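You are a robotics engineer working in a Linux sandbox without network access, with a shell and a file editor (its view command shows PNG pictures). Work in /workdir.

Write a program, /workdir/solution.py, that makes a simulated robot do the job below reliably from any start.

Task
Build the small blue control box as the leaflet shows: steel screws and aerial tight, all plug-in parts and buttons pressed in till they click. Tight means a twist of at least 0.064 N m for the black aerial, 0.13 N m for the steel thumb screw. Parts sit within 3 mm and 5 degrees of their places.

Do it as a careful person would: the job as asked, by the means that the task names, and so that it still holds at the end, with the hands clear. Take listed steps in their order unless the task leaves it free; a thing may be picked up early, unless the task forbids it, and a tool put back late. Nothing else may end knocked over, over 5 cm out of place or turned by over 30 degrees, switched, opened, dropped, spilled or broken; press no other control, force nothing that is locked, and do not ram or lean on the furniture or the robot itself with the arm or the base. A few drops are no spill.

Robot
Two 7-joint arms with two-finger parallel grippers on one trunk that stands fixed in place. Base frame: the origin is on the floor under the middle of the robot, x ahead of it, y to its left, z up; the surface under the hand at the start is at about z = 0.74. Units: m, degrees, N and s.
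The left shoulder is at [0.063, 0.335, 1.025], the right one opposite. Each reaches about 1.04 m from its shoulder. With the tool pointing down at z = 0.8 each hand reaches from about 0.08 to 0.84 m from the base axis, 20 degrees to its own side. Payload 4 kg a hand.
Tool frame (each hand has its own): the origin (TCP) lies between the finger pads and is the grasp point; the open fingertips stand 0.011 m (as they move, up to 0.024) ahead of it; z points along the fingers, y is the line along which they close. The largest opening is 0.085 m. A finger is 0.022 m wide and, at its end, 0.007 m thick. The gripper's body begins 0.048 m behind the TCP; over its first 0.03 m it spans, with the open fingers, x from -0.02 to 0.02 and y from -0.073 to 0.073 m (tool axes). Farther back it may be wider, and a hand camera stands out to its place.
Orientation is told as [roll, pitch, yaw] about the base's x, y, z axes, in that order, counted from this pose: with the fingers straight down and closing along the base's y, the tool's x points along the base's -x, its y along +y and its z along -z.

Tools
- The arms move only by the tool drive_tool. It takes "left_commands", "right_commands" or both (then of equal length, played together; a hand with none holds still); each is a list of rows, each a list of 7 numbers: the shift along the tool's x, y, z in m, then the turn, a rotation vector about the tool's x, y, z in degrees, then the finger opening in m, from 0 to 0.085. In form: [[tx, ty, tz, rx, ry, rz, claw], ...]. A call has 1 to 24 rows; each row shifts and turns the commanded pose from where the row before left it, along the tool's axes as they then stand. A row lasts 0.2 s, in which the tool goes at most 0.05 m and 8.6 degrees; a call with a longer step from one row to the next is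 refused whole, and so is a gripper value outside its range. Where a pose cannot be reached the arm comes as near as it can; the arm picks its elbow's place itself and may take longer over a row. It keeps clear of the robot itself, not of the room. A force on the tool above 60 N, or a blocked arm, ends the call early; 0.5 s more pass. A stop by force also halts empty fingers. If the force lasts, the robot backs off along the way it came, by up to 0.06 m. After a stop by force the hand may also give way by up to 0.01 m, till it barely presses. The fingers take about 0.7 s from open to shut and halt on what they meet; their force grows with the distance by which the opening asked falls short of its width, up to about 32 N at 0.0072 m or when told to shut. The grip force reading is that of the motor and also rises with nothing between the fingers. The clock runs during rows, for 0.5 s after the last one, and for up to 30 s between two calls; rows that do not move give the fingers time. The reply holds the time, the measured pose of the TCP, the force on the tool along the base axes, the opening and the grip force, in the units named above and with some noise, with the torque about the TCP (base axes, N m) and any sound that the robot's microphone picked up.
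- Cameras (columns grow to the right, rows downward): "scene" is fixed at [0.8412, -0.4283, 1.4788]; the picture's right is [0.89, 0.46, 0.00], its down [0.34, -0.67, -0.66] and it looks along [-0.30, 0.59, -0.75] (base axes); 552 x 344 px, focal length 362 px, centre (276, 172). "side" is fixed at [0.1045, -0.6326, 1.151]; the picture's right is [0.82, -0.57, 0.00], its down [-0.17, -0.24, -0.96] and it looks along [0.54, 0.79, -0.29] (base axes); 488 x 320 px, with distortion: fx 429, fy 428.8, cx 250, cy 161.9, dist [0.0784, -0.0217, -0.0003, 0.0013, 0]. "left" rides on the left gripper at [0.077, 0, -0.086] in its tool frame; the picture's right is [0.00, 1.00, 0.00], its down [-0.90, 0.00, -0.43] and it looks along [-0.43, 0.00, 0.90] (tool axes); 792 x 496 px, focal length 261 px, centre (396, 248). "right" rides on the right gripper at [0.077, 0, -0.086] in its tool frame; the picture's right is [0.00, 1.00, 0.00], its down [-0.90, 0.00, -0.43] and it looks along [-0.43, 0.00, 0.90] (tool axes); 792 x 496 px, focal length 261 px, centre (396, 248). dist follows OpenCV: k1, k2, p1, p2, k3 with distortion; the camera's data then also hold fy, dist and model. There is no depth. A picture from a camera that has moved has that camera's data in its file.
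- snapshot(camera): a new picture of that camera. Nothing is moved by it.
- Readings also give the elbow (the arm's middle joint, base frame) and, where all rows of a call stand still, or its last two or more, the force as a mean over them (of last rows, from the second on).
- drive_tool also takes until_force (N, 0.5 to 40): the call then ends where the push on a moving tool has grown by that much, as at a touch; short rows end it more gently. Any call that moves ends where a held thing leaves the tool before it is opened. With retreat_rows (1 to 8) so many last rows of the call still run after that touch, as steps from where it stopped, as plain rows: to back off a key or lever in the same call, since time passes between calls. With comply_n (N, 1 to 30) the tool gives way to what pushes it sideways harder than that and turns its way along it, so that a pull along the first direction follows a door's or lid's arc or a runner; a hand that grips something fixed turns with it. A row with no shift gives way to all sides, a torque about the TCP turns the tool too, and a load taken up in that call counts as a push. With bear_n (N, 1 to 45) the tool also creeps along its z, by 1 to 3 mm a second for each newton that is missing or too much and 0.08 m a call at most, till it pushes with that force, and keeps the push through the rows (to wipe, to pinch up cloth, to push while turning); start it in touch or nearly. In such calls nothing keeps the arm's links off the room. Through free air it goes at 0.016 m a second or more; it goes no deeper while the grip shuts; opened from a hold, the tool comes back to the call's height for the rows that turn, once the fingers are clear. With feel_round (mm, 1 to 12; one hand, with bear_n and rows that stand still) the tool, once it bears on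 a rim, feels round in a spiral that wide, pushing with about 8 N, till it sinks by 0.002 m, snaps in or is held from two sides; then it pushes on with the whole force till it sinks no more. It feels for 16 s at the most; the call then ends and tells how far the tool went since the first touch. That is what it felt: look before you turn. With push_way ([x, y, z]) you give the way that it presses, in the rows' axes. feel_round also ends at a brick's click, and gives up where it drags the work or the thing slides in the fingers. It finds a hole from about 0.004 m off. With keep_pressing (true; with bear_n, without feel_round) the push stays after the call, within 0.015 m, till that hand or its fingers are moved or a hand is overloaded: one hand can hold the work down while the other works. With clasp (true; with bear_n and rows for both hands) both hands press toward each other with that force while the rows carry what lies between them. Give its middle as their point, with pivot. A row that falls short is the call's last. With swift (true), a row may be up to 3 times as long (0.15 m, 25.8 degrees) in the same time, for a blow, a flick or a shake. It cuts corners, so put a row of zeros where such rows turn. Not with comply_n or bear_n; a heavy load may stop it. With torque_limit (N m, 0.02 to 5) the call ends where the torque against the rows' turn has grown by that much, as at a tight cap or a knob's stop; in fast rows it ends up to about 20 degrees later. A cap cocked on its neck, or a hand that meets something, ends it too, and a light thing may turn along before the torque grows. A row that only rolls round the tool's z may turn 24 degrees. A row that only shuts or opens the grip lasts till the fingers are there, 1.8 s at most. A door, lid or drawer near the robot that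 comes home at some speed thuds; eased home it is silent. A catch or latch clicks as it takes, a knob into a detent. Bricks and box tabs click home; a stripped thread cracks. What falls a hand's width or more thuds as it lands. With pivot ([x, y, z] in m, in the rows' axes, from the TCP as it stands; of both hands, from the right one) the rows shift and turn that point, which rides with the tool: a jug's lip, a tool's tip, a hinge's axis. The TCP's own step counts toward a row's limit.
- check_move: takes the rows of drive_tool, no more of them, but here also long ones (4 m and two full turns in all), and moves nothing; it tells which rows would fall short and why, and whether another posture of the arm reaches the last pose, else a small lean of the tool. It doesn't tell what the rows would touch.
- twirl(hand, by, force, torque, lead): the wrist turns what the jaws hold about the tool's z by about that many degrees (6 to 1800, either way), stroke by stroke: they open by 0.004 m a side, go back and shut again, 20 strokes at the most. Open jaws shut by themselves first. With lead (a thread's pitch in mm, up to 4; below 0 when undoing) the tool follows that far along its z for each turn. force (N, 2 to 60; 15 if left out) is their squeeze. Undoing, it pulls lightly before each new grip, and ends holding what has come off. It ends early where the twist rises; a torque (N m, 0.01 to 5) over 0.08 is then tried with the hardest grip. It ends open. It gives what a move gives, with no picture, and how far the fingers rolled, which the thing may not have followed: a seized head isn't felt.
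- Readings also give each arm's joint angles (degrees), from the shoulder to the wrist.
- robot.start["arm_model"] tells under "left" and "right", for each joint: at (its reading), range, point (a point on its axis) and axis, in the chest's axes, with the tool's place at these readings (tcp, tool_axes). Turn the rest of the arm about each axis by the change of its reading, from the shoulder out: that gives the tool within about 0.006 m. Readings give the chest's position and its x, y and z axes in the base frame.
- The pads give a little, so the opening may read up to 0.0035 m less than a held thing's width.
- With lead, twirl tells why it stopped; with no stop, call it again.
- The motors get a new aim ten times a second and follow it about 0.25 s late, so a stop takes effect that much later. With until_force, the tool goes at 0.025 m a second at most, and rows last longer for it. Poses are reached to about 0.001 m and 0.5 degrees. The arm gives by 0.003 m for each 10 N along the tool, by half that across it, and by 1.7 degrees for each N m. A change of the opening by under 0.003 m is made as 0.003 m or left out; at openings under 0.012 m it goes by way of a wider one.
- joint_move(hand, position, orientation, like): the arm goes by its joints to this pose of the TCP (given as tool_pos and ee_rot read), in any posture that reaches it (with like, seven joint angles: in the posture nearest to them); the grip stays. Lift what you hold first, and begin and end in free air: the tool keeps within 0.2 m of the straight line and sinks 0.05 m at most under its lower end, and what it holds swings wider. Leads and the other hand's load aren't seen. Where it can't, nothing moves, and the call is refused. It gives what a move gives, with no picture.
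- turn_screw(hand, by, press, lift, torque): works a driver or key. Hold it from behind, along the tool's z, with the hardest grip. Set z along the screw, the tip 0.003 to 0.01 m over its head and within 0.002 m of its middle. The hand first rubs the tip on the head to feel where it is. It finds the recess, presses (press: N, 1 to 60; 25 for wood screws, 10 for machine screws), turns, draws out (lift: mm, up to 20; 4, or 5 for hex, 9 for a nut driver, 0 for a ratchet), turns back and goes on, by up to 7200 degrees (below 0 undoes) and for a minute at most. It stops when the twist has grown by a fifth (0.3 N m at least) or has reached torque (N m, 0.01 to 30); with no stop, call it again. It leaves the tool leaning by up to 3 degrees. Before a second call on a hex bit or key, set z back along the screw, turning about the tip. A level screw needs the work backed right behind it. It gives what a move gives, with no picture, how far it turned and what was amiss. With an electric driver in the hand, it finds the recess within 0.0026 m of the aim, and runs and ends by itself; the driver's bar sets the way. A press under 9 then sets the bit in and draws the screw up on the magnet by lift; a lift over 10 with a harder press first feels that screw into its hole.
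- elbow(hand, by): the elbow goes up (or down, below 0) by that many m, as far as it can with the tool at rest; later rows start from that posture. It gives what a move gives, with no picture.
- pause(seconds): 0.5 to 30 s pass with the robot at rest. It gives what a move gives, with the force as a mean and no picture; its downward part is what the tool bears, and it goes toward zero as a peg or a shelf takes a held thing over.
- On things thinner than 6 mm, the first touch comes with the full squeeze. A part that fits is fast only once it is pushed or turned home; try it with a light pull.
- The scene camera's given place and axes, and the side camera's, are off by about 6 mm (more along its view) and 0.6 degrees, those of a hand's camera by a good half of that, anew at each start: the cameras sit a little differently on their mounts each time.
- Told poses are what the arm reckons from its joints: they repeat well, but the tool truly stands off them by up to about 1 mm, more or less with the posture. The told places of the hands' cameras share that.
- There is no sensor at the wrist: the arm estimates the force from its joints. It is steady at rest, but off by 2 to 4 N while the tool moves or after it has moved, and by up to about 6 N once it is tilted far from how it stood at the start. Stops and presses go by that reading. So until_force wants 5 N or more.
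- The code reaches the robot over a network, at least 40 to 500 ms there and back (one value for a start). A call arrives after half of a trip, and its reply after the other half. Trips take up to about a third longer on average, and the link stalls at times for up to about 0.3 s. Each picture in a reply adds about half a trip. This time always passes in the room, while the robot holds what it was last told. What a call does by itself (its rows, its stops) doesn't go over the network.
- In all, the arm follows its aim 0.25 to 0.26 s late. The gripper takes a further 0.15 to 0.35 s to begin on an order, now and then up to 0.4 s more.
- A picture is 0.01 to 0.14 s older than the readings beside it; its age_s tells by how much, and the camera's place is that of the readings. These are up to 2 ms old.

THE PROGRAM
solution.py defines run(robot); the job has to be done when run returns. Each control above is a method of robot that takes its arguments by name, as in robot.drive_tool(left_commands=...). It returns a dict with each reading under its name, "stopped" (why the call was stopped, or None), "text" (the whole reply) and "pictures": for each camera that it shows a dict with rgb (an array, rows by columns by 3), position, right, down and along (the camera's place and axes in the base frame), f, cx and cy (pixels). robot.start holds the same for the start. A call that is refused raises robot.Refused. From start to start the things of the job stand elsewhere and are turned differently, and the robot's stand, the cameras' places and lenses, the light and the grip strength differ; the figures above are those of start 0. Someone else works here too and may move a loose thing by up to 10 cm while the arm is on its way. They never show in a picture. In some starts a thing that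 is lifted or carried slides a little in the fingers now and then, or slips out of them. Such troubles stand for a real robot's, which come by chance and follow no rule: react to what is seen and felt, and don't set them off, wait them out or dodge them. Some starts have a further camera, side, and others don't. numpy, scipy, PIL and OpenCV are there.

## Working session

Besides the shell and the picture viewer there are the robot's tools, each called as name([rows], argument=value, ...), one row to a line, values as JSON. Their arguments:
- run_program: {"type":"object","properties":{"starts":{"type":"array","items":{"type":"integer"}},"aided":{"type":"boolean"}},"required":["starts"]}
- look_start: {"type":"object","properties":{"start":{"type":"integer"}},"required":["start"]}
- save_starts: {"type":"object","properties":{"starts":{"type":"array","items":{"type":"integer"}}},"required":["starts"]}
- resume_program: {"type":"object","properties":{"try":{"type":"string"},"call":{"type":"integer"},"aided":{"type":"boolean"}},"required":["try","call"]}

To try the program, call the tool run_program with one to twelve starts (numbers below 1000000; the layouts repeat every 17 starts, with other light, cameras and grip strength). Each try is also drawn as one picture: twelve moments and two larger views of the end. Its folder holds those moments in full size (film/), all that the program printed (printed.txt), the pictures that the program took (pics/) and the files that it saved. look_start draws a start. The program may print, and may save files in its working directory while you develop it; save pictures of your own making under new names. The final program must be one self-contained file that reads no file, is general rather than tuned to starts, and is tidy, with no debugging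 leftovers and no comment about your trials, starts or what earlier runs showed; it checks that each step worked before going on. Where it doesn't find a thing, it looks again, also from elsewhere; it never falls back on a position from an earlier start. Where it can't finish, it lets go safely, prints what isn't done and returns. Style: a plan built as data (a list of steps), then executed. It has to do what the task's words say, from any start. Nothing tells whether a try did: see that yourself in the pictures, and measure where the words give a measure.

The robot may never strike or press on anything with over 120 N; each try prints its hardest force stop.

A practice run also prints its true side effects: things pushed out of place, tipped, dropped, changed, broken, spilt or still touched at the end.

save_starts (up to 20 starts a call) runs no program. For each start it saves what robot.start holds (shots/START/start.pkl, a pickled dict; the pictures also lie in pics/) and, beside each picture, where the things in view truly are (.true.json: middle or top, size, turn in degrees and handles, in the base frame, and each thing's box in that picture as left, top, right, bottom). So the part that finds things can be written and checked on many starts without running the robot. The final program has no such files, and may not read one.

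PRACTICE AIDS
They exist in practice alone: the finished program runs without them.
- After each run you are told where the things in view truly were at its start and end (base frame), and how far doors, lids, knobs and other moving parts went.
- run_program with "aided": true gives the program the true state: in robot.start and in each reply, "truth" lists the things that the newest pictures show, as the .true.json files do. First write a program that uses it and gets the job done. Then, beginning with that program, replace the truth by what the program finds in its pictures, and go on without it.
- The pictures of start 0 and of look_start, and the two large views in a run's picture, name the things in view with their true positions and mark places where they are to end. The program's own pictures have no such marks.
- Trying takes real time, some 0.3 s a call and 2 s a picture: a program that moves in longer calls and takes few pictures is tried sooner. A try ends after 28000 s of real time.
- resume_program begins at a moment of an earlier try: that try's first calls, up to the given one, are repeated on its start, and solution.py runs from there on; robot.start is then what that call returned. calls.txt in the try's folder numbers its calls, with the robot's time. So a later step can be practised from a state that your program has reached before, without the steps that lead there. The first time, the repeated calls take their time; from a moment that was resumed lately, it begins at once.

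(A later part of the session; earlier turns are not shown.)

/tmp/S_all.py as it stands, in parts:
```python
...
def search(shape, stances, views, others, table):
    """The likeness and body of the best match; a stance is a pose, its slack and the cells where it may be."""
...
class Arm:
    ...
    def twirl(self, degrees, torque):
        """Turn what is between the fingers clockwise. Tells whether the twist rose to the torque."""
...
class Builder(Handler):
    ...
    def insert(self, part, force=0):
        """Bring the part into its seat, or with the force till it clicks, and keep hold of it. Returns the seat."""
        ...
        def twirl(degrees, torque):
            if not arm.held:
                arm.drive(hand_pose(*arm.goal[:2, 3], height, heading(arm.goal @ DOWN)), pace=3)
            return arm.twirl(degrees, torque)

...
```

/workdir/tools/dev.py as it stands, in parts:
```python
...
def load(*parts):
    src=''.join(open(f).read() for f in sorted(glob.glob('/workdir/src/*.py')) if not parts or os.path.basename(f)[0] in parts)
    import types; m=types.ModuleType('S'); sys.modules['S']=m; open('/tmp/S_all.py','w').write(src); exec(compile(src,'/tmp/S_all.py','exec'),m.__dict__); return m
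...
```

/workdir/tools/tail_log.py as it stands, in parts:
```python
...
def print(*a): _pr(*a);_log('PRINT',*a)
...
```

```bash
cd /workdir; f(){ grep -v -e '  measure .* err' -e '  load' -e "until_force" runs/028_start$1/log.txt | cut -c1-200; }; f 22 | head -150; tail -1 runs/028_start*/log.txt
```

```text
[0 0] STEP box
[40 62] stock: missing []
[40 62]  take box left w 3 lean 0 at (676 19 762) cost 3.8
[51 98]     drive_tool {} z 849.9 gap 0.0 F (-0.6 -0.4 -3.7) | stopped in row 4: the held thing left the tool
[52 100] TROUBLE in take the box slipped out of the fingers score 0.80
[52 100] PRINT box: the box slipped out of the fingers
[93 152] stock: missing []
[93 152]  hunt box
[106 209]   near (676 20 785) 0.58 ('(673 18 762)', 'tilt 0', 'err(0.4 0.4 0.0 -0.1) tilt 0')
[106 209]  take box left w 3 lean 0 at (673 18 762) cost 3.8
[116 254]   gap 2.8 force 25
[116 254]   put at (368 96 740) tilt 0
[121 266]   let go, height -0.3
[126 272] STEP board
[126 272]  take board right w 20 lean 0 at (452 -44 750) cost 2.6
[137 293]   gap 20.0 force 29
[147 308]   inserted, height 0.6 clicked False
[147 308]   let go, height 0.6
[152 313]   confirm 0.63 (-0.4 0.0 -0.0) err(0.4 -1.4 0.0 -0.0) tilt 0
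[152 313] STEP relay
[152 313]  take relay left w 22.0 lean 0 at (464 80 753) cost 4.5
[163 333]   gap 22.0 force 29
[173 349]     drive_tool {'bear_n': 22} z 793.5 gap 22.0 F (-4.3 0.5 21.6) | heard: snap
[173 349]   inserted, height -0.9 clicked True
[173 349]   let go, height -0.9
[175 352] STEP card
[175 352]  take card left w 32 lean 0 at (742 263 760) cost 4.3
[186 372]   gap 32.0 force 29
[197 390]     drive_tool {'bear_n': 16} z 792.7 gap 32.0 F (-1.6 1.9 16.1) | heard: snap
[197 390]   inserted, height 0.1 clicked True
[197 390]   let go, height 0.1
[199 393] STEP battery
[199 393]  take battery left w 50.0 lean 0 at (572 151 754) cost 9.3
[210 410]   gap 50.0 force 28
[211 413]     joint_move {} z 837.6 gap 9.2 F (-1.9 -0.9 -0.6) | stopped: the held thing left the tool
[212 415] TROUBLE in travel the battery slipped out of the fingers score 0.89
[212 415] PRINT battery: the battery slipped out of the fingers
[253 468] stock: missing []
[253 468]  hunt battery
[266 520]   near (506 139 785) 0.58 ('(516 139 754)', 'tilt 0', 'err(0.8 0.1 0.0 -0.6) tilt 0')
[266 520]  take battery left w 50.0 lean 0 at (516 139 754) cost 8.7
[276 548]   gap 50.0 force 29
[287 566]     drive_tool {'bear_n': 20} z 779.8 gap 50.0 F (-3.3 1.5 20.2) | heard: snap
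[287 566]   inserted, height 0.4 clicked True
[287 566]   let go, height 0.4
[289 569] STEP lid
[289 569]  take lid right w 38 lean 0 at (645 -191 756) cost 4.5
[300 591]   gap 37.6 force 0
[301 592]     joint_move {} z 834.9 gap 0.0 F (-1.0 -0.2 0.9) | stopped: the held thing left the tool
[302 594] TROUBLE in travel the lid slipped out of the fingers score 0.77
[302 594] PRINT lid: the lid slipped out of the fingers
[344 649] stock: missing []
[344 649]  hunt lid
[356 688]   near (645 -190 785) 0.50 ('(644 -191 756)', 'tilt 0', 'err(-0.1 -0.7 0.0 0.1) tilt 0')
[356 688]  take lid right w 38 lean 0 at (644 -191 756) cost 4.5
[366 732]   gap 38.0 force 29
[376 752]   inserted, height 2.8 clicked False
[376 752]   let go, height 2.8
[381 757]   confirm 0.73 (-0.3 0.3 1.0) err(0.3 -0.8 0.0 -0.4) tilt 0
[381 757] STEP first screw
[381 757]  take first screw left w 18 lean 0 at (648 293 752) cost 3.3
[392 779]   gap 17.6 force 29
[402 794]   inserted, height 4.8 clicked False
[403 857]     twirl {'by': 850, 'torque': 0.045} z 824.2 gap 27.6 F (-0.3 -0.3 -2.5) | fingers rolled: 850.0 / strokes: 6
[405 918]     twirl {'by': 850, 'torque': 0.045} z 820.4 gap 27.6 F (-0.2 -0.1 -0.4) | fingers rolled: 790.0 / strokes: 5
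[407 971]     twirl {'by': 850, 'torque': 0.045} z 819.2 gap 27.6 F (1.7 -1.3 -1.0) | fingers rolled: 502.0 / strokes: 5 / stopped: the twist at the wrist rose to the torque asked for
[409 984]     twirl {'by': 50, 'torque': 0.145} z 820.1 gap 26.8 F (-0.4 -0.9 -0.5) | fingers rolled: 12.0 / strokes: 2 / stopped: the twist at the wrist rose to the torque asked for
[411 998]     twirl {'by': 30, 'torque': 0.19} z 820.1 gap 27.6 F (-0.7 -0.7 -2.4) | fingers rolled: 2.0 / strokes: 2 / stopped: the twist at the wrist rose to the torque asked for
[411 998]   let go, height -1.5
[416 1003]   confirm 0.64 (0.4 -0.0 0.2) err(0.2 -0.1 0.0 0.0) tilt 0
[416 1003] STEP second screw
[416 1003]  take second screw left w 18 lean 0 at (477 231 752) cost 3.1
[426 1024]   gap 18.0 force 30
[436 1038]   inserted, height 6.4 clicked False
[437 1050]     twirl {'by': 850, 'torque': 0.045} z 835.1 gap 26.4 F (-0.2 -1.4 -2.5) | the left upper arm leant on something, up to 66 N / hardest press of base, trunk or arm so far: 64 N / stops so 
[438 1052]     drive_tool {} z 834.3 gap 26.4 F (-0.8 -0.5 -2.6) | the left upper arm leant on something, up to 66 N / hardest press of base, trunk or arm so far: 64 N / stops so far: 2 / stopped in r
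[439 1055]     twirl {'by': 850, 'torque': 0.045} z 834.4 gap 0.0 F (-0.7 -0.4 -2.6) | hardest press of base, trunk or arm so far: 64 N / stops so far: 2 / fingers rolled: 0.0 / strokes: 0 / stopped: 
[439 1055] PRINT second screw: there is nothing between the fingers to turn
[440 1057]     drive_tool {} z 862.7 gap 0.0 F (-0.3 1.4 -1.5) | the left upper arm leant on something, up to 69 N / hardest press of base, trunk or arm so far: 68 N / stops so far: 3 / stopped in row
[480 1114] stock: missing ['second screw']
[480 1114]  hunt second screw
[493 1162]   near (365 176 785) 0.30 ('(367 175 795)', 'tilt 0', 'err(0.6 0.5 0.1 0.0) tilt 0')
[501 1246]     twirl {'by': 850, 'torque': 0.045} z 829.8 gap 26.8 F (0.1 0.7 -3.0) | the left upper arm leant on something, up to 61 N / hardest press of base, trunk or arm so far: 68 N / stops so fa
[503 1249]     twirl {'by': 850, 'torque': 0.045} z 829.5 gap 0.0 F (-0.8 -2.8 -1.4) | the left upper arm leant on something, up to 62 N / hardest press of base, trunk or arm so far: 68 N / stops so f
[503 1249] PRINT second screw: there is nothing between the fingers to turn
[504 1251]     drive_tool {} z 846.9 gap 0.0 F (-0.8 -0.3 -2.1) | the left upper arm leant on something, up to 65 N / hardest press of base, trunk or arm so far: 68 N / stops so far: 6 / stopped in ro
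[546 1324] stock: missing ['second screw']
[546 1324]  hunt second screw
[559 1374]   near (366 174 785) 0.31 ('(367 175 793)', 'tilt 0', 'err(0.5 -0.3 -0.1 0.0) tilt 0')
[567 1467]     twirl {'by': 850, 'torque': 0.045} z 821.3 gap 26.4 F (-2.2 -1.3 -1.0) | the left upper arm leant on something, up to 28 N / hardest press of base, trunk or arm so far: 68 N / stops so 
[569 1476]     twirl {'by': 850, 'torque': 0.045} z 824.9 gap 18.0 F (-0.4 0.4 -4.8) | the left upper arm leant on something, up to 67 N / hardest press of base, trunk or arm so far: 68 N / stops so f
[571 1499]     twirl {'by': 850, 'torque': 0.045} z 828.8 gap 18.0 F (0.0 0.0 -5.3) | the left upper arm leant on something, up to 69 N / hardest press of base, trunk or arm so far: 69 N / stops so fa
[572 1501]     drive_tool {} z 828.8 gap 18.0 F (0.1 -0.1 -2.4) | the left upper arm leant on something, up to 68 N / hardest press of base, trunk or arm so far: 69 N / stops so far: 9 / stopped in ro
[573 1504]     twirl {'by': 850, 'torque': 0.045} z 828.8 gap 0.0 F (0.1 -0.1 -2.4) | hardest press of base, trunk or arm so far: 69 N / stops so far: 9 / fingers rolled: 0.0 / strokes: 0 / stopped: t
[573 1504] PRINT second screw: there is nothing between the fingers to turn
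[574 1506]     drive_tool {} z 858.3 gap 0.0 F (0.4 1.5 -2.6) | the left upper arm leant on something, up to 66 N / hardest press of base, trunk or arm so far: 69 N / stops so far: 10 / stopped in row
[614 1563] stock: missing ['second screw']
[614 1563]  hunt second screw
[627 1610]   near (367 174 785) 0.33 ('(376 171 791)', 'tilt 0', 'err(-0.0 -0.3 0.1 0.0) tilt 0')
[635 1652]     twirl {'by': 850, 'torque': 0.045} z 820.0 gap 27.6 F (-0.8 -1.5 -0.2) | hardest press of base, trunk or arm so far: 69 N / stops so far: 10 / fingers rolled: 18.0 / strokes: 2 / stoppe
[637 1666]     twirl {'by': 50, 'torque': 0.145} z 820.1 gap 27.6 F (1.5 0.5 -1.3) | hardest press of base, trunk or arm so far: 69 N / stops so far: 10 / fingers rolled: 11.0 / strokes: 2 / stopped: 
[639 1673]     twirl {'by': 30, 'torque': 0.19} z 820.3 gap 27.6 F (0.3 -0.4 -2.3) | hardest press of base, trunk or arm so far: 69 N / stops so far: 10 / fingers rolled: 30.0 / strokes: 1
[639 1673]   let go, height 1.3
[644 1678]   confirm 0.66 (0.1 0.2 0.1) err(0.2 -0.4 0.0 0.0) tilt 0
[644 1678] STEP tile
[644 1678]  take tile left w 26.0 lean 20 at (793 28 748) cost 10.8
[654 1696]   gap 26.0 force 28
[665 1716]     drive_tool {'bear_n': 18} z 819.3 gap 26.0 F (-3.5 2.4 17.4) | heard: snap / hardest press of base, trunk or arm so far: 69 N / stops so far: 10
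[665 1716]   inserted, height -0.5 clicked True
[665 1716]   let go, height -0.5
[667 1719] STEP green button
[667 1719]  take green button right w 22 lean 0 at (510 -15 748) cost 3.6
[678 1742]   gap 21.6 force 29
[688 1757]     drive_tool {'bear_n': 16} z 819.4 gap 21.6 F (-6.1 -5.0 16.1) | heard: snap / hardest press of base, trunk or arm so far: 69 N / stops so far: 10
[688 1757]   inserted, height -0.1 clicked True
[688 1757]   let go, height -0.1
[690 1760] STEP white button
[690 1760]  take white button left w 22 lean 0 at (652 147 748) cost 3.6
[702 1782]   gap 22.0 force 29
[713 1800]     drive_tool {'bear_n': 16} z 819.2 gap 22.0 F (-3.7 3.6 16.1) | heard: snap / hardest press of base, trunk or arm so far: 69 N / stops so far: 10
[713 1800]   inserted, height -0.8 clicked True
[713 1800]   let go, height -0.8
[715 1804] STEP black button
[715 1804]  take black button right w 22 lean 0 at (513 -281 748) cost 3.5
[727 1823]   gap 22.0 force 29
[738 1841]     drive_tool {'bear_n': 16} z 820.2 gap 22.0 F (-4.4 -5.7 14.7) | heard: snap / hardest press of base, trunk or arm so far: 69 N / stops so far: 10
[738 1841]   inserted, height 0.2 clicked True
[738 1841]   let go, height 0.2
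[740 1844] STEP mushroom
[740 1844]  take mushroom right w 38 lean 10 at (787 -62 752) cost 5.0
[751 1869]   gap 38.0 force 28
[752 1872]     joint_move {} z 881.2 gap 17.6 F (-3.3 1.5 0.8) | heard: thud / hardest press of base, trunk or arm so far: 69 N / stops so far: 10 / stopped: the held thing left the tool
[753 1874] TROUBLE in travel the mushroom slipped out of the fingers score 0.86
[753 1874] PRINT mushroom: the mushroom slipped out of the fingers
[795 1929] stock: missing ['mushroom']
[795 1929]  hunt mushroom
[808 1973]   near (602 73 785) 0.55 ('(561 93 756)', 'tilt 180', 'err(-0.2 0.3 4.0 0.0) tilt 180')
[808 1973] TROUBLE in insert no hand can bring the mushroom to its seat score 0.72
[808 1973] PRINT mushroom: no hand can bring the mushroom to its seat
[848 2059] stock: missing []
[848 2059]  hunt mushroom
[861 2106]   near (561 93 756) 0.55 ('(561 93 756)', 'tilt 180', 'err(0.0 0.1 4.5 0.0) tilt 180')
[861 2106] TROUBLE in insert no hand can bring the mushroom to its seat score 0.74
[861 2106] PRINT mushroom: no hand can bring the mushroom to its seat
[901 2192] stock: missing ['mushroom']
[901 2192]  hunt mushroom
[914 2238]   near (561 93 756) 0.56 ('(561 93 756)', 'tilt 180', 'err(0.1 -0.0 4.1 0.0) tilt 180')
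[914 2238] TROUBLE in insert no hand can bring the mushroom to its seat score 0.72
[914 2238] PRINT mushroom: no hand can bring the mushroom to its seat
[954 2324] stock: missing ['mushroom']tail: option used in invalid context -- 1
```

View /workdir/runs/028_start22/film.png

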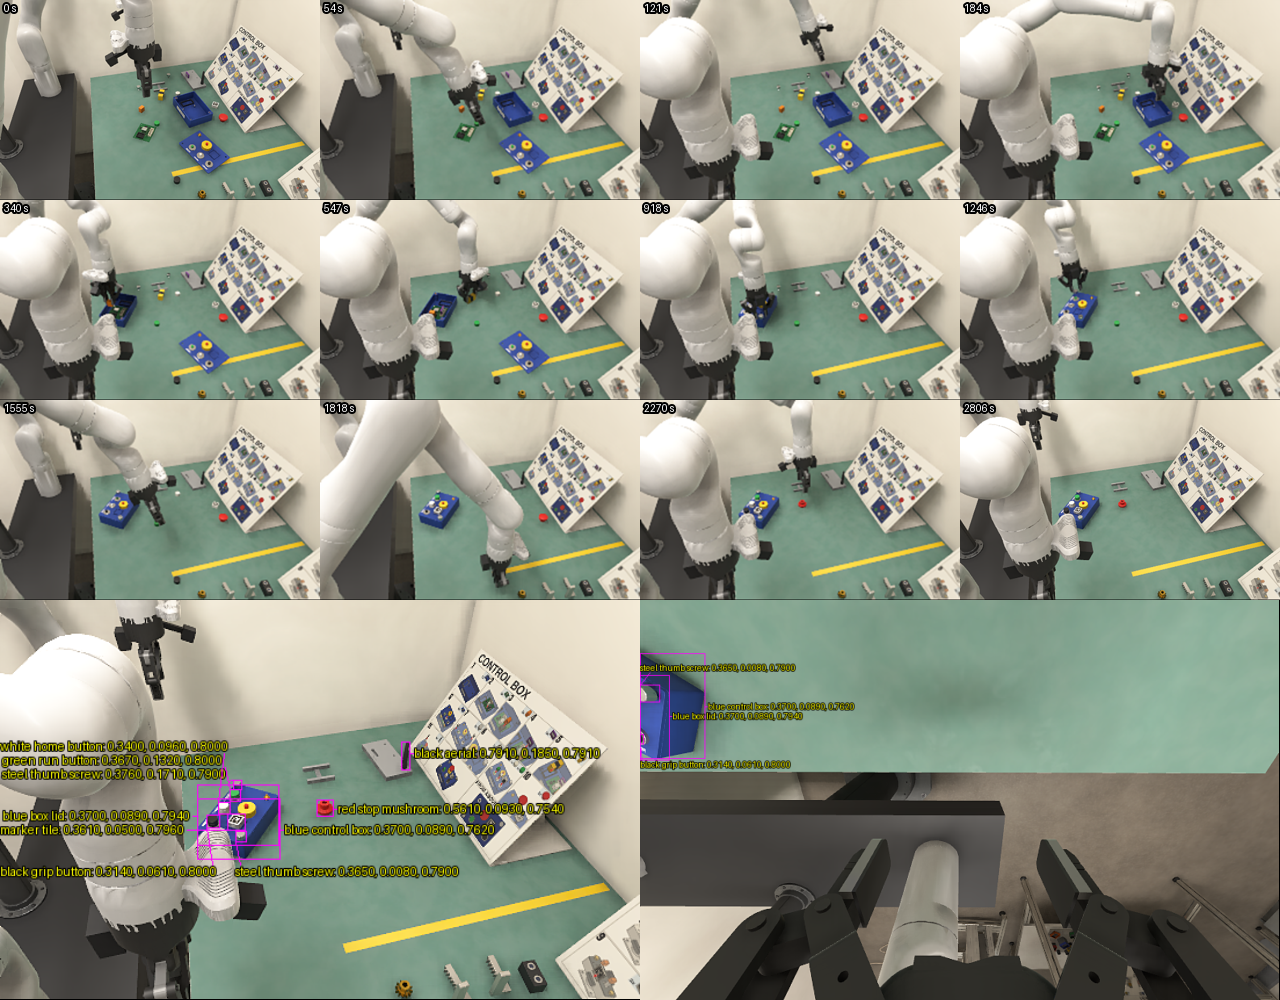

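```bash
cd /workdir; sed -n '400,410p;434,441p' runs/028_start22/calls.txt | cut -c1-330; grep -n 'leant' runs/028_start22/log.txt | head -1 | cut -c1-420; cat /tmp/stock2.txt | cut -c1-200; python3 - <<'E'
import pickle,numpy as np
np.set_printoptions(suppress=True,precision=3,linewidth=200)
s=pickle.load(open('/workdir/shots/22/start.pkl','rb'));m=s['arm_model']['left']
for k in m: print(k,np.array(m[k]))
E
```

```text
400 789.5 s drive_tool
401 792.8 s drive_tool
402 794.4 s drive_tool
403 856.9 s twirl
404 858.1 s drive_tool
405 918.2 s twirl
406 919.1 s drive_tool
407 971.3 s twirl
408 972.2 s drive_tool
409 984.1 s twirl
410 985.0 s drive_tool
434 1033.3 s drive_tool
435 1036.2 s drive_tool
436 1037.8 s drive_tool
437 1050.2 s twirl
438 1052.5 s drive_tool
439 1055.0 s twirl
440 1057.3 s drive_tool
441 1058.2 s drive_tool
127:[437 1050]     twirl {'by': 850, 'torque': 0.045} z 835.1 gap 26.4 F (-0.2 -1.4 -2.5) | the left upper arm leant on something, up to 66 N / hardest press of base, trunk or arm so far: 64 N / stops so far: 1 / stopped: the arm was blocked (upper arm on something outside) / fingers rolled: 240.0 / strokes: 2
17 xfirst 0.32 xwhite 0.32 wall 445.0 med 1.2 21s
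19 xfirst 0.36[836. 342. 752.] xwhite 0.37[850.  98. 748.] wall 541.0 med 0.8 19s
21 black button 0.53 2,0 xfirst 0.31 wall 541.0 med 0.8 22s
26 xfirst 0.41[795. 191. 752.] xwhite 0.33 wall 441.0 med 0.9 16s
27 xfirst 0.41[801. 258. 752.] xwhite 0.35 wall 441.0 med 0.5 36s
28 rest NONE 0.13 xfirst 0.38[807. 231. 752.] wall 441.0 med 0.4 16s
29 xfirst 0.33 xwhite 0.37[862. 402. 748.] xaeria 0.74[789. 204. 778.] wall 545.0 med 0.6 17s
31 xfirst 0.38[851. 188. 752.] xwhite 0.31 xboard 0.36[518. 509. 743.] wall 541.0 med 0.5 40s
32 xfirst 0.34 wall 493.0 med 0.7 23s
33 xfirst 0.33 wall 441.0 med 0.6 26s
Traceback (most recent call last):
  File "/workdir/tools/stock2.py", line 8, in <module>
    V=[S.View(v['pic'],v['pose'],S.Body(S.fingers(85),v['tool'])) for v in d['views']]
              ~^^^^^^^
KeyError: 'pic'
at [-12.24  24.33 -37.52  86.22  15.11  74.52 153.1 ]
range [[-175.  175.]
 [-126.  126.]
 [-175.  175.]
 [   2.  145.]
 [-175.  175.]
 [-117.  117.]
 [-175.  175.]]
point [[ 0.06   0.33  -0.128]
 [ 0.059  0.335  0.   ]
 [ 0.142  0.36   0.192]
 [ 0.225  0.373  0.385]
 [ 0.401  0.276  0.331]
 [ 0.492  0.23   0.303]
 [ 0.493  0.23   0.136]]
axis [[ 0.     0.    -1.   ]
 [-0.212  0.977  0.   ]
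 [ 0.403  0.087  0.911]
 [ 0.374  0.893 -0.251]
 [ 0.86  -0.435 -0.266]
 [ 0.452  0.892  0.   ]
 [ 0.001 -0.    -1.   ]]
slides [False False False False False False False]
tcp [ 0.493  0.23  -0.006]
tool_axes [[-1.    -0.001 -0.001]
 [-0.001  1.    -0.   ]
 [ 0.001 -0.    -1.   ]]
```

```bash
cd /workdir; f(){ grep -v -e '  measure .* err' -e '  load' -e "until_force" -e 'let go' -e 'inserted' runs/028_start$1/log.txt | cut -c1-170; }; f 21 | grep -v -e 'twirl' -e snap -e '  gap'| head -70; echo; f 24 | head -22; for s in 20 21 22 24; do tail -n1 runs/028_start$s/log.txt; done
```

```text
[0 0] STEP box
[40 61] stock: missing []
[40 61]  take box left w 3 lean 0 at (737 146 762) cost 5.9
[51 98]     drive_tool {} z 850.9 gap 0.0 F (0.0 -0.8 1.4) | stopped in row 4: the held thing left the tool
[52 100] TROUBLE in take the box slipped out of the fingers score 0.78
[52 100] PRINT box: the box slipped out of the fingers
[93 152] stock: missing []
[93 152]  hunt box
[106 208]   near (738 147 785) 0.55 ('(711 147 762)', 'tilt 0', 'err(-0.1 0.1 0.0 -0.5) tilt 0')
[106 208]  take box left w 3 lean 0 at (711 147 762) cost 5.9
[116 251]     drive_tool {} z 850.4 gap 0.0 F (0.5 0.5 -0.6) | stopped in row 4: the held thing left the tool
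[117 253] TROUBLE in take the box slipped out of the fingers score 0.79
[117 253] PRINT box: the box slipped out of the fingers
[158 305] stock: missing []
[158 305]  hunt box
[171 362]   near (711 147 785) 0.54 ('(684 149 762)', 'tilt 0', 'err(-0.5 0.1 0.0 0.1) tilt 0')
[171 362]  take box left w 3 lean 0 at (684 149 762) cost 5.5
[181 400]   put at (440 48 740) tilt 0
[191 418] STEP board
[191 418]  take board left w 20 lean 0 at (520 254 750) cost 5.5
[215 460]   confirm 0.72 (-0.1 -0.5 -0.5) err(-0.4 -0.4 0.0 0.1) tilt 0
[215 460] STEP relay
[215 460]  take relay left w 22.0 lean 0 at (610 120 753) cost 4.5
[238 502] STEP card
[238 502]  take card left w 32 lean 0 at (773 413 760) cost 7.1
[262 544] STEP battery
[262 544]  take battery left w 50.0 lean 0 at (656 442 754) cost 8.1
[271 562] TROUBLE in take the fingers did not close on the battery score 0.85
[271 562] PRINT battery: the fingers did not close on the battery
[312 613] stock: missing []
[312 613]  take battery left w 50.0 lean 0 at (563 461 754) cost 9.0
[336 665] STEP lid
[336 665]  take lid right w 38 lean 20 at (774 -75 756) cost 9.8
[347 693]     drive_tool {} z 836.6 gap 0.0 F (-0.3 -1.4 -0.7) | stopped in row 4: the held thing left the tool
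[348 695] TROUBLE in take the lid slipped out of the fingers score 0.70
[348 695] PRINT lid: the lid slipped out of the fingers
[390 752] stock: missing []
[390 752]  hunt lid
[402 790]   near (775 -75 785) 0.42 ('(776 -75 756)', 'tilt 0', 'err(-0.2 -0.8 0.0 0.1) tilt 0')
[402 790]  take lid right w 38 lean 20 at (776 -75 756) cost 9.9
[433 881]   confirm 0.67 (0.2 -0.3 0.5) err(0.1 0.0 0.0 0.1) tilt 0
[433 881] STEP first screw
[433 881]  take first screw left w 18 lean 0 at (741 262 752) cost 3.4
[468 1127]   confirm 0.79 (0.1 0.3 0.0) err(-0.4 -0.0 0.0 0.0) tilt 0
[468 1127] STEP second screw
[468 1127]  take second screw left w 18 lean 0 at (569 117 752) cost 3.2
[502 1368]   confirm 0.60 (0.1 0.6 -0.1) err(-0.4 -0.6 0.0 0.0) tilt 0
[502 1368] STEP tile
[502 1368]  take tile right w 26.0 lean 0 at (582 7 748) cost 7.0
[524 1414]     drive_tool {'bear_n': 18} z 820.1 gap 25.9 F (-4.8 -5.7 17.4) | 
[525 1431]     drive_tool {'bear_n': 26, 'feel_round': 3} z 820.2 gap 25.9 F (4.4 -6.1 7.4) | the right tool went since the first touch: [-0.0022, -0.0023, 0.0001]
[534 1443] STEP green button
[534 1443]  take green button right w 22 lean 0 at (506 -87 748) cost 3.5
[557 1480] STEP white button
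[557 1480]  take white button left w 22 lean 0 at (613 233 748) cost 3.5
[581 1518] STEP black button
[581 1518]  take black button right w 22 lean 0 at (555 64 748) cost 3.9
[605 1555] STEP mushroom
[605 1555]  take mushroom right w 38 lean 0 at (615 -179 752) cost 2.3
[629 1591] STEP aerial
[629 1591]  take aerial left w 15 lean 10 at (798 324 792) cost 4.7
[652 1644]     drive_tool {'bear_n': 8, 'feel_round': 3} z 825.1 gap 14.4 F (5.3 8.6 8.1) | the left tool went since the first touch: [-0.008, -0.0044, 0.0002]
[681 1792] TROUBLE in measure the lid is not where it was score 0.21
[681 1792] PRINT aerial: the lid is not where it was
[722 1846] stock: missing ['aerial']
[722 1846]  hunt aerial
[734 1880]   near (433 -19 785) 0.00 ('(455 13 778)', 'tilt 0', 'err(61.1 77.9 -51.0 0.0) tilt 0')
[746 1942]   near (428 -24 829) 0.04 ('(403 35 777)', 'tilt 28', 'err(9.5 99.8 -51.0 0.0) tilt 0')
[762 2015]   near (766 -496 801) 0.11 ('(765 -481 797)', 'tilt 111', 'err(371.2 -416.0 -10.0 0.0) tilt 0')
[775 2068]   near (256 -213 782) 0.07 ('(285 -231 756)', 'tilt 77', 'err(-109.0 -165.6 -51.0 0.0) tilt 0')

[0 0] STEP box
[40 66] stock: missing []
[40 66]  take box left w 3 lean 0 at (697 53 762) cost 5.3
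[51 103]   gap 2.8 force 21
[51 103]   put at (392 -168 740) tilt 0
[61 120] STEP board
[61 120]  take board left w 20 lean 0 at (422 11 751) cost 3.6
[69 135] TROUBLE in take the fingers did not close on the board score 0.73
[69 135] PRINT board: the fingers did not close on the board
[110 190] stock: missing []
[110 190]  take board left w 20 lean 0 at (335 59 751) cost 3.5
[121 226]   gap 20.0 force 26
[136 250]   confirm 0.72 (0.3 0.2 -0.1) err(-0.8 -0.2 0.0 0.0) tilt 0
[136 250] STEP relay
[136 250]  take relay left w 22.0 lean 0 at (617 225 753) cost 3.0
[146 266]   gap 22.0 force 26
[157 284]     drive_tool {'bear_n': 22} z 793.5 gap 22.0 F (-6.9 7.6 21.6) | heard: snap
[159 288] STEP card
[159 288]  take card left w 32 lean 0 at (720 279 760) cost 5.7
[170 307]   gap 32.0 force 25
[181 328]     drive_tool {'bear_n': 16} z 793.0 gap 32.0 F (-3.8 5.8 15.0) | heard: snap
[183 331] STEP battery
[402 1107] END real 995 cpu 353
[850 2257] END real 2014 cpu 288
[1130 2806] END real 2554 cpu 610
[459 1298] END real 1163 cpu 60
```

```bash
cd /workdir; awk -F'[][ ]' '$2>=513 && $2<=534 || $2>=629' runs/028_start21/log.txt | cut -c1-210
```

```text
[513 1394]   gap 25.9 force 41
[516 1401]   load (-0.9 -0.0 -0.0) (-0.0 0.4 -0.2) gap 25.9 0.48 err(-0.2 0.3 0.6 -0.3) tilt 0
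[516 1401]   measure lid 0.65 err(-0.1 -0.2 0.0 -0.1) tilt 0
[520 1406]   load (-0.9 -0.0 -0.0) (-0.0 0.3 -0.2) gap 25.9 0.52 err(0.3 0.4 0.1 -0.3) tilt 1
[520 1406]   measure lid 0.63 err(0.0 -0.6 0.0 -0.2) tilt 0
[522 1410]     drive_tool {'until_force': 6} z 820.5 gap 25.9 F (-2.3 -1.6 1.3) | stopped in row 11: 
[523 1412]     drive_tool {'until_force': 6} z 820.4 gap 25.9 F (-1.7 -1.6 2.3) | stopped in row 4: 
[524 1414]     drive_tool {'bear_n': 18} z 820.1 gap 25.9 F (-4.8 -5.7 17.4) | 
[525 1431]     drive_tool {'bear_n': 26, 'feel_round': 3} z 820.2 gap 25.9 F (4.4 -6.1 7.4) | the right tool went since the first touch: [-0.0022, -0.0023, 0.0001]
[528 1433]   load (-0.9 -0.1 -0.0) (-0.1 0.1 -0.3) gap 25.9 0.52 err(0.1 0.2 0.5 -0.4) tilt 1
[528 1433]   measure lid 0.63 err(0.1 -0.3 0.0 -0.3) tilt 0
[530 1436]     drive_tool {'until_force': 6} z 824.1 gap 25.9 F (-0.3 -2.0 0.5) | stopped in row 5: 
[531 1438]     drive_tool {'until_force': 6} z 823.6 gap 25.9 F (0.0 -2.7 0.4) | stopped in row 5: 
[532 1440]     drive_tool {'bear_n': 18} z 819.1 gap 25.9 F (-0.3 -6.9 15.7) | heard: snap
[532 1440]   inserted, height 0.4 clicked True
[532 1440]   let go, height 0.4
[534 1443] STEP green button
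[534 1443]  take green button right w 22 lean 0 at (506 -87 748) cost 3.5
[629 1591] STEP aerial
[629 1591]  take aerial left w 15 lean 10 at (798 324 792) cost 4.7
[634 1607]   measure aerial 0.71 err(-0.4 0.1 0.0 0.0) tilt 0
[641 1619]   gap 14.8 force 41
[644 1623]   load (-0.7 -0.2 1.8) (-0.2 -0.1 0.0) gap 14.8 0.56 err(-0.7 -0.2 0.9 0.0) tilt 0
[644 1623]   measure lid 0.74 err(-0.4 0.5 0.0 -0.3) tilt 0
[648 1628]   load (-0.4 -0.3 3.0) (-0.2 -0.5 0.0) gap 14.8 0.57 err(-0.7 0.3 2.2 0.0) tilt 0
[650 1632]     drive_tool {'until_force': 6} z 825.0 gap 14.8 F (-0.2 -0.8 3.9) | stopped in row 10: 
[651 1634]     drive_tool {'until_force': 6} z 825.0 gap 14.4 F (-0.1 -0.9 4.0) | stopped in row 6: 
[652 1644]     drive_tool {'bear_n': 8, 'feel_round': 3} z 825.1 gap 14.4 F (5.3 8.6 8.1) | the left tool went since the first touch: [-0.008, -0.0044, 0.0002]
[655 1646]   load (-0.3 -0.6 2.9) (-0.7 -0.7 0.0) gap 14.1 0.58 err(0.3 -1.3 2.1 0.0) tilt 2
[657 1650]     drive_tool {'until_force': 6} z 825.0 gap 14.1 F (0.6 -1.7 -0.9) | stopped in row 8: 
[658 1652]     drive_tool {'until_force': 6} z 824.8 gap 14.1 F (0.8 0.1 0.2) | stopped in row 6: 
[658 1652]   inserted, height 4.9 clicked False
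[658 1652]   let go, height 1.9
[665 1664]   measure aerial 0.73 err(-0.3 -0.3 0.0 0.0) tilt 0
[670 1734]     twirl {'by': 850, 'torque': 0.045} z 823.3 gap 21.8 F (-1.0 -1.1 0.4) | fingers rolled: 850.0 / strokes: 6
[672 1761]     twirl {'by': 850, 'torque': 0.045} z 824.3 gap 21.5 F (1.2 -1.9 0.1) | fingers rolled: 172.0 / strokes: 3 / stopped: the twist at the wrist rose to the torque asked for
[674 1773]     twirl {'by': 50, 'torque': 0.085} z 824.4 gap 22.6 F (-0.8 -2.7 -0.9) | fingers rolled: 2.0 / strokes: 2 / stopped: the twist at the wrist rose to the torque asked for
[676 1786]     twirl {'by': 30, 'torque': 0.11} z 824.5 gap 22.6 F (0.7 -2.2 0.5) | fingers rolled: 2.0 / strokes: 2 / stopped: the twist at the wrist rose to the torque asked for
[676 1786]   let go, height 1.4
[681 1792] TROUBLE in measure the lid is not where it was score 0.21
[681 1792] PRINT aerial: the lid is not where it was
[722 1846] stock: missing ['aerial']
[722 1846]  hunt aerial
[734 1880]   near (433 -19 785) 0.00 ('(455 13 778)', 'tilt 0', 'err(61.1 77.9 -51.0 0.0) tilt 0')
[746 1942]   near (428 -24 829) 0.04 ('(403 35 777)', 'tilt 28', 'err(9.5 99.8 -51.0 0.0) tilt 0')
[762 2015]   near (766 -496 801) 0.11 ('(765 -481 797)', 'tilt 111', 'err(371.2 -416.0 -10.0 0.0) tilt 0')
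[775 2068]   near (256 -213 782) 0.07 ('(285 -231 756)', 'tilt 77', 'err(-109.0 -165.6 -51.0 0.0) tilt 0')
[775 2068] TROUBLE in hunt the aerial is not to be seen score 0.07
[775 2068] PRINT aerial: the aerial is not to be seen
[815 2129] stock: missing ['aerial']
[815 2129]  hunt aerial
[827 2164]   near (433 -19 785) 0.67 ('(394 -65 829)', 'tilt 0', 'err(-0.0 0.2 0.9 0.0) tilt 0')
[832 2199]   measure aerial 0.75 err(0.1 0.3 0.9 0.0) tilt 0
[837 2219]     twirl {'by': 850, 'torque': 0.045} z 825.2 gap 22.6 F (1.6 -1.8 -0.1) | fingers rolled: 0.0 / strokes: 2 / stopped: the twist at the wrist rose to the torque asked for
[839 2232]     twirl {'by': 50, 'torque': 0.085} z 824.3 gap 22.9 F (-0.4 -1.0 0.2) | fingers rolled: 2.0 / strokes: 2 / stopped: the twist at the wrist rose to the torque asked for
[841 2244]     twirl {'by': 30, 'torque': 0.11} z 824.4 gap 21.8 F (-2.4 -1.5 -0.9) | fingers rolled: 2.0 / strokes: 2 / stopped: the twist at the wrist rose to the torque asked for
[841 2244]   let go, height 1.3
[846 2250]   measure lid 0.72 err(-0.2 0.1 0.0 -0.6) tilt 0
[846 2250]   confirm 0.74 (0.1 0.1 0.5) err(-0.4 0.1 0.0 0.0) tilt 0
[850 2257] END real 2014 cpu 288
```

```bash
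cd /workdir; python3 - <<'E'
import sys; sys.path.insert(0,'/workdir/tools')
from kv import *
S=load();ims=[]
for f in sorted(glob.glob('runs/028_start21/v6[4-9]*.pkl'))[:7]:
    d=pickle.load(open(f,'rb'));print(f[-20:],d['tool'][:3,3],[(x['name'][:8],x['centre'],x['yaw']) for x in d['truth'] if x['name'] in('blue box lid','black aerial')])
    if '_lid' in f or 'aerial' in f: ims.append(cv2.imdecode(d['pic']['rgb'],1)[:,:,::-1])
cv2.imwrite('view/a.png',np.hstack(ims[-2:]))
E
sed -n '674,684p' runs/028_start21/calls.txt
```

```text
start21/v644_lid.pkl [431.8 -17.3 882.9] [('blue box', [0.439, 0.05, 0.794], 117.0), ('black ae', [0.434, -0.019, 0.889], -149.0)]
rt21/v665_aerial.pkl [433.6 -18.8 913.3] [('blue box', [0.426, 0.046, 0.794], 124.0), ('black ae', [0.429, -0.024, 0.832], -159.0)]
start21/v681_lid.pkl [428.4 -24.8 911.5] [('blue box', [0.426, 0.046, 0.794], 123.0), ('black ae', [0.428, -0.024, 0.829], -141.0)]
t21/v688_survey6.pkl [425.1 274.9 940. ] [('blue box', [0.426, 0.046, 0.794], 123.0), ('black ae', [0.428, -0.024, 0.829], -141.0)]
t21/v691_survey6.pkl [514.8 274.8 939.9] [('blue box', [0.426, 0.046, 0.794], 123.0), ('black ae', [0.428, -0.024, 0.829], -141.0)]
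t21/v694_survey6.pkl [624.8 275.  940.4] [('blue box', [0.426, 0.046, 0.794], 123.0), ('black ae', [0.428, -0.024, 0.829], -141.0)]
t21/v697_survey6.pkl [735.  275.  940.2] [('blue box', [0.426, 0.046, 0.794], 123.0), ('black ae', [0.428, -0.024, 0.829], -141.0)]
674 1773.0 s twirl
675 1773.8 s drive_tool
676 1785.6 s twirl
677 1787.0 s drive_tool
678 1788.9 s drive_tool
679 1790.6 s drive_tool
680 1791.7 s pause
681 1791.9 s snapshot
682 1793.2 s drive_tool
683 1794.0 s drive_tool
684 1799.9 s joint_move
```

View /workdir/view/a.png

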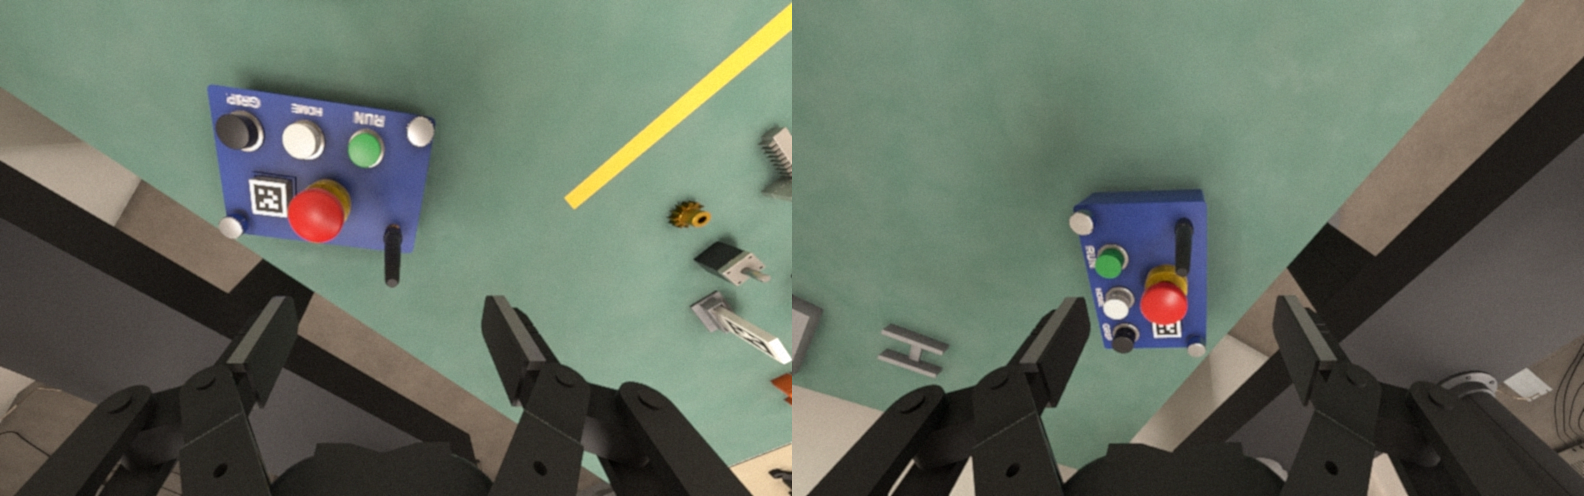

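```bash
cd /workdir; cat > solution.py <<'E'
import numpy as np
def run(robot):
    def show(tag,r): print(tag,np.round(r['left_joint angles']).astype(int).tolist(),'elbow',np.round(np.array(r['left_elbow'])*1e3).astype(int).tolist(),'yaw',r['left_ee_rot'][2],'z',r['left_tool_pos'][2],[l for l in r['text'].splitlines() if any(k in l for k in('rolled','strokes','stopped','leant'))])
    r=robot.start;show('start',r)
    for by in (30,30,60,60,100):
        r=robot.twirl(hand='left',by=by,force=15,torque=0.045,lead=0.3);show(f'tw{by}',r)
    g=r['left_finger_gap']
    r=robot.drive_tool(left_commands=[[0,0,-.02,0,0,0,g]]*4);show('up',r)
    for a in (-20,-20,-20,20,20,20):
        r=robot.drive_tool(left_commands=[[0,0,0,0,0,a,g]]*3);show(f'roll{a*3}',r)
    for a in (-0.05,0.1):
        r=robot.elbow(hand='left',by=a);show(f'elbow{a}',r)
E
```

```text
(no output)
```

resume_program(try="028_start22", call=436)

```text
start 22: the program ran to its end; ended at 1083 s after 14 calls; force stops 0; side effects: none; picture: runs/029_start22/film.png
truly, at the start (base frame, m): blue control box middle [0.675, 0.02, 0.762], turned -81.0 degrees; circuit board middle [0.452, -0.043, 0.75], turned -124.0 degrees; blue box lid middle [0.645, -0.189, 0.756], turned -69.0 degrees; orange relay middle [0.463, 0.08, 0.753], turned 127.0 degrees; radio card middle [0.741, 0.264, 0.759], turned -85.0 degrees; battery pack middle [0.571, 0.151, 0.754], turned -26.0 degrees; steel thumb screw middle [0.647, 0.293, 0.752], turned 84.0 degrees; steel thumb screw middle [0.477, 0.232, 0.752], turned -30.0 degrees; marker tile middle [0.792, 0.029, 0.747], turned -39.0 degrees; green run button middle [0.509, -0.014, 0.747], turned -178.0 degrees; white home button middle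 [0.651, 0.147, 0.747], turned 5.0 degrees; black grip button middle [0.513, -0.279, 0.747], turned -91.0 degrees; red stop mushroom middle [0.786, -0.061, 0.754], turned -41.0 degrees; black aerial middle [0.791, 0.185, 0.791], turned -85.0 degrees; board rest middle [0.58, 0.225, 0.746], turned -90.0 degrees; small parts holder middle [0.764, 0.237, 0.751], turned -85.0 degrees
truly, at the end (base frame, m): blue control box middle [0.366, 0.092, 0.762], turned -122.0 degrees; circuit board middle [0.355, 0.081, 0.762], turned -122.0 degrees; blue box lid middle [0.366, 0.092, 0.794], turned -122.0 degrees; orange relay middle [0.334, 0.064, 0.77], turned 58.0 degrees; radio card middle [0.378, 0.071, 0.769], turned -122.0 degrees; battery pack middle [0.399, 0.133, 0.76], turned -122.0 degrees; steel thumb screw middle [0.367, 0.01, 0.79], turned 4.0 degrees; steel thumb screw middle [0.366, 0.174, 0.795], turned 89.0 degrees; marker tile middle [0.792, 0.029, 0.747], turned -39.0 degrees; green run button middle [0.509, -0.014, 0.747], turned -178.0 degrees; white home button middle [0.651, 0.147, 0.747], turned 5.0 degrees; black grip button middle [0.513, -0.279, 0.747], turned -91.0 degrees; red stop mushroom middle [0.786, -0.061, 0.754], turned -41.0 degrees; black aerial middle [0.791, 0.185, 0.791], turned -85.0 degrees; board rest middle [0.58, 0.225, 0.746], turned -90.0 degrees; marker plate middle [0.545, -0.502, 0.774], turned -90.0 degrees
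start [26, 26, -1, 124, 1, 31, -11] elbow [226, 256, 1404] yaw 162.9 z 0.8241 ["stopped in row 4 (left hand): the force on the tool changed by as much as was asked; the commanded pose now lies on the row's line, as far along as the tool got"]
tw30 [19, 26, -10, 124, 8, 31, 12] elbow [236, 275, 1403] yaw 133.0 z 0.824 ['fingers rolled: 30.0', 'strokes: 1']
tw30 [12, 27, -18, 123, 16, 32, 34] elbow [247, 294, 1400] yaw 102.7 z 0.824 ['fingers rolled: 30.0', 'strokes: 1']
tw60 [1, 31, -35, 123, 31, 35, 79] elbow [271, 334, 1389] yaw 43.2 z 0.824 ['fingers rolled: 60.0', 'strokes: 1']
tw60 [-11, 38, -53, 123, 46, 42, 124] elbow [306, 385, 1361] yaw -17.1 z 0.8239 ['fingers rolled: 60.0', 'strokes: 1']
tw100 [-16, 45, -67, 122, 57, 53, 170] elbow [339, 418, 1327] yaw -75.8 z 0.8291 ['the left upper arm leant on something, up to 71 N', 'stopped: the arm was blocked (upper arm on something outside); the commanded pose is now the measured one', 'fingers rolled: 41.0', 'strokes: 1']
up [-15, 42, -70, 121, 54, 55, 172] elbow [326, 413, 1340] yaw -77.7 z 0.8519 ['the left upper arm leant on something, up to 62 N', 'stopped in row 3 (left hand): the arm was blocked (upper arm on something outside); the commanded pose is now the measured one']
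roll-60 [9, 25, -29, 122, 23, 37, 144] elbow [232, 310, 1408] yaw -17.7 z 0.8516 []
roll-60 [42, 22, 14, 123, -6, 35, 114] elbow [181, 229, 1415] yaw 42.3 z 0.8521 []
roll-60 [72, 30, 58, 124, -36, 43, 87] elbow [133, 126, 1385] yaw 102.5 z 0.8519 []
roll60 [42, 22, 14, 123, -5, 34, 114] elbow [181, 230, 1415] yaw 42.0 z 0.8517 []
roll60 [9, 25, -29, 122, 24, 37, 143] elbow [233, 310, 1408] yaw -17.9 z 0.8517 []
roll60 [-15, 42, -70, 121, 54, 55, 173] elbow [327, 413, 1340] yaw -77.8 z 0.8522 []
elbow-0.05 [-15, 43, -72, 121, 56, 57, 171] elbow [328, 413, 1338] yaw -78.7 z 0.8581 ['the left upper arm leant on something, up to 56 N', 'stopped (left hand): the arm was blocked (upper arm on something outside); the commanded pose is now the measured one']
elbow0.1 [-13, 39, -67, 121, 52, 53, 174] elbow [311, 399, 1356] yaw -78.7 z 0.8582 []
```

```bash
cd /workdir; python3 - <<'E'
import re,glob,collections
D=collections.defaultdict(list)
for f in sorted(glob.glob('runs/02[58]_*/log.txt')):
    cur=None;L=[]
    for l in open(f):
        m=re.search(r' take (.*?) (left|right) w \S+ lean (\d+)',l)
        if m: cur=m[1].split()[-1];lean=m[3];L=[]
        m=re.search(r'load \((\S+) (\S+) (\S+)\).*err\((\S+) (\S+) (\S+) ',l)
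        if m: L.append(f'{m[3]}/{m[6]}')
        m=re.search(r'inserted, height (\S+)',l)
        if m: D[cur].append(f'{f[11:14]}{f[16:18]} l{lean} '+' '.join(L)+' h'+m[1])
for k in('lid','aerial','screw','board'):
    print(k);print('\n'.join('   '+x for x in D[k]))
E
```

```text
lid
   art/l l0 -1.0/2.8 -1.9/2.0 h1.8
   art/l l10 0.1/0.3 0.1/0.7 h0.3
   art/l l0 -0.9/3.6 -1.9/2.8 h2.5
   art/l l20 -0.1/0.6 -0.1/0.6 h0.5
   art/l l20 0.4/0.2 0.4/0.2 0.4/0.3 0.3/0.8 h0.4
   art/l l0 -1.6/2.4 -1.7/2.4 h2.8
   art/l l0 -2.1/0.9 -2.0/1.5 h1.8
aerial
   art/l l0 -0.0/-0.1 -0.1/-0.7 h1.1
   art/l l0 0.0/0.7 0.1/0.8 h3.3
   art/l l0 -0.0/2.4 -0.0/2.8 h4.3
   art/l l0 -4.2/-4.5 -4.2/-5.2 h3.4
   art/l l10 1.8/0.9 3.0/2.2 2.9/2.1 h4.9
   art/l l0 0.3/0.3 0.4/0.9 h3.6
screw
   art/l l0 -0.0/0.5 -0.0/0.5 h4.9
   art/l l0 0.2/1.2 0.4/1.3 h5.4
   art/l l0 -0.0/0.9 -0.0/0.3 h5.3
   art/l l0 0.8/1.0 0.6/1.4 h5.4
   art/l l0 -0.0/0.2 -0.0/-0.0 h5.2
   art/l l0 -0.0/-0.0 -0.0/0.2 h4.5
   art/l l10 -0.1/-0.3 -0.7/-0.8 h4.2
   art/l l0 0.0/0.3 -0.0/0.1 h4.8
   art/l l0 0.2/0.6 0.2/-0.1 h4.9
   art/l l0 0.1/0.0 1.2/1.2 h6.1
   art/l l0 -2.5/-0.5 -2.6/0.1 h4.8
   art/l l0 1.5/1.5 1.3/1.7 h6.4
   art/l l0 0.1/0.2 -0.6/-0.6 h3.9
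   art/l l0 -0.2/1.2 -0.3/0.2 h5.2
board
   art/l l0 -0.4/1.5 -0.8/0.9 h1.0
   art/l l0 -0.2/1.6 -0.3/0.7 h1.0
   art/l l10 0.4/0.1 0.8/0.6 h0.8
   art/l l0 -0.1/1.0 -0.2/0.7 h0.9
   art/l l0 -0.0/0.5 -0.2/-0.2 h0.3
   art/l l0 0.3/0.5 0.3/0.8 h0.6
   art/l l0 -0.1/1.5 -0.1/0.9 h1.4
```

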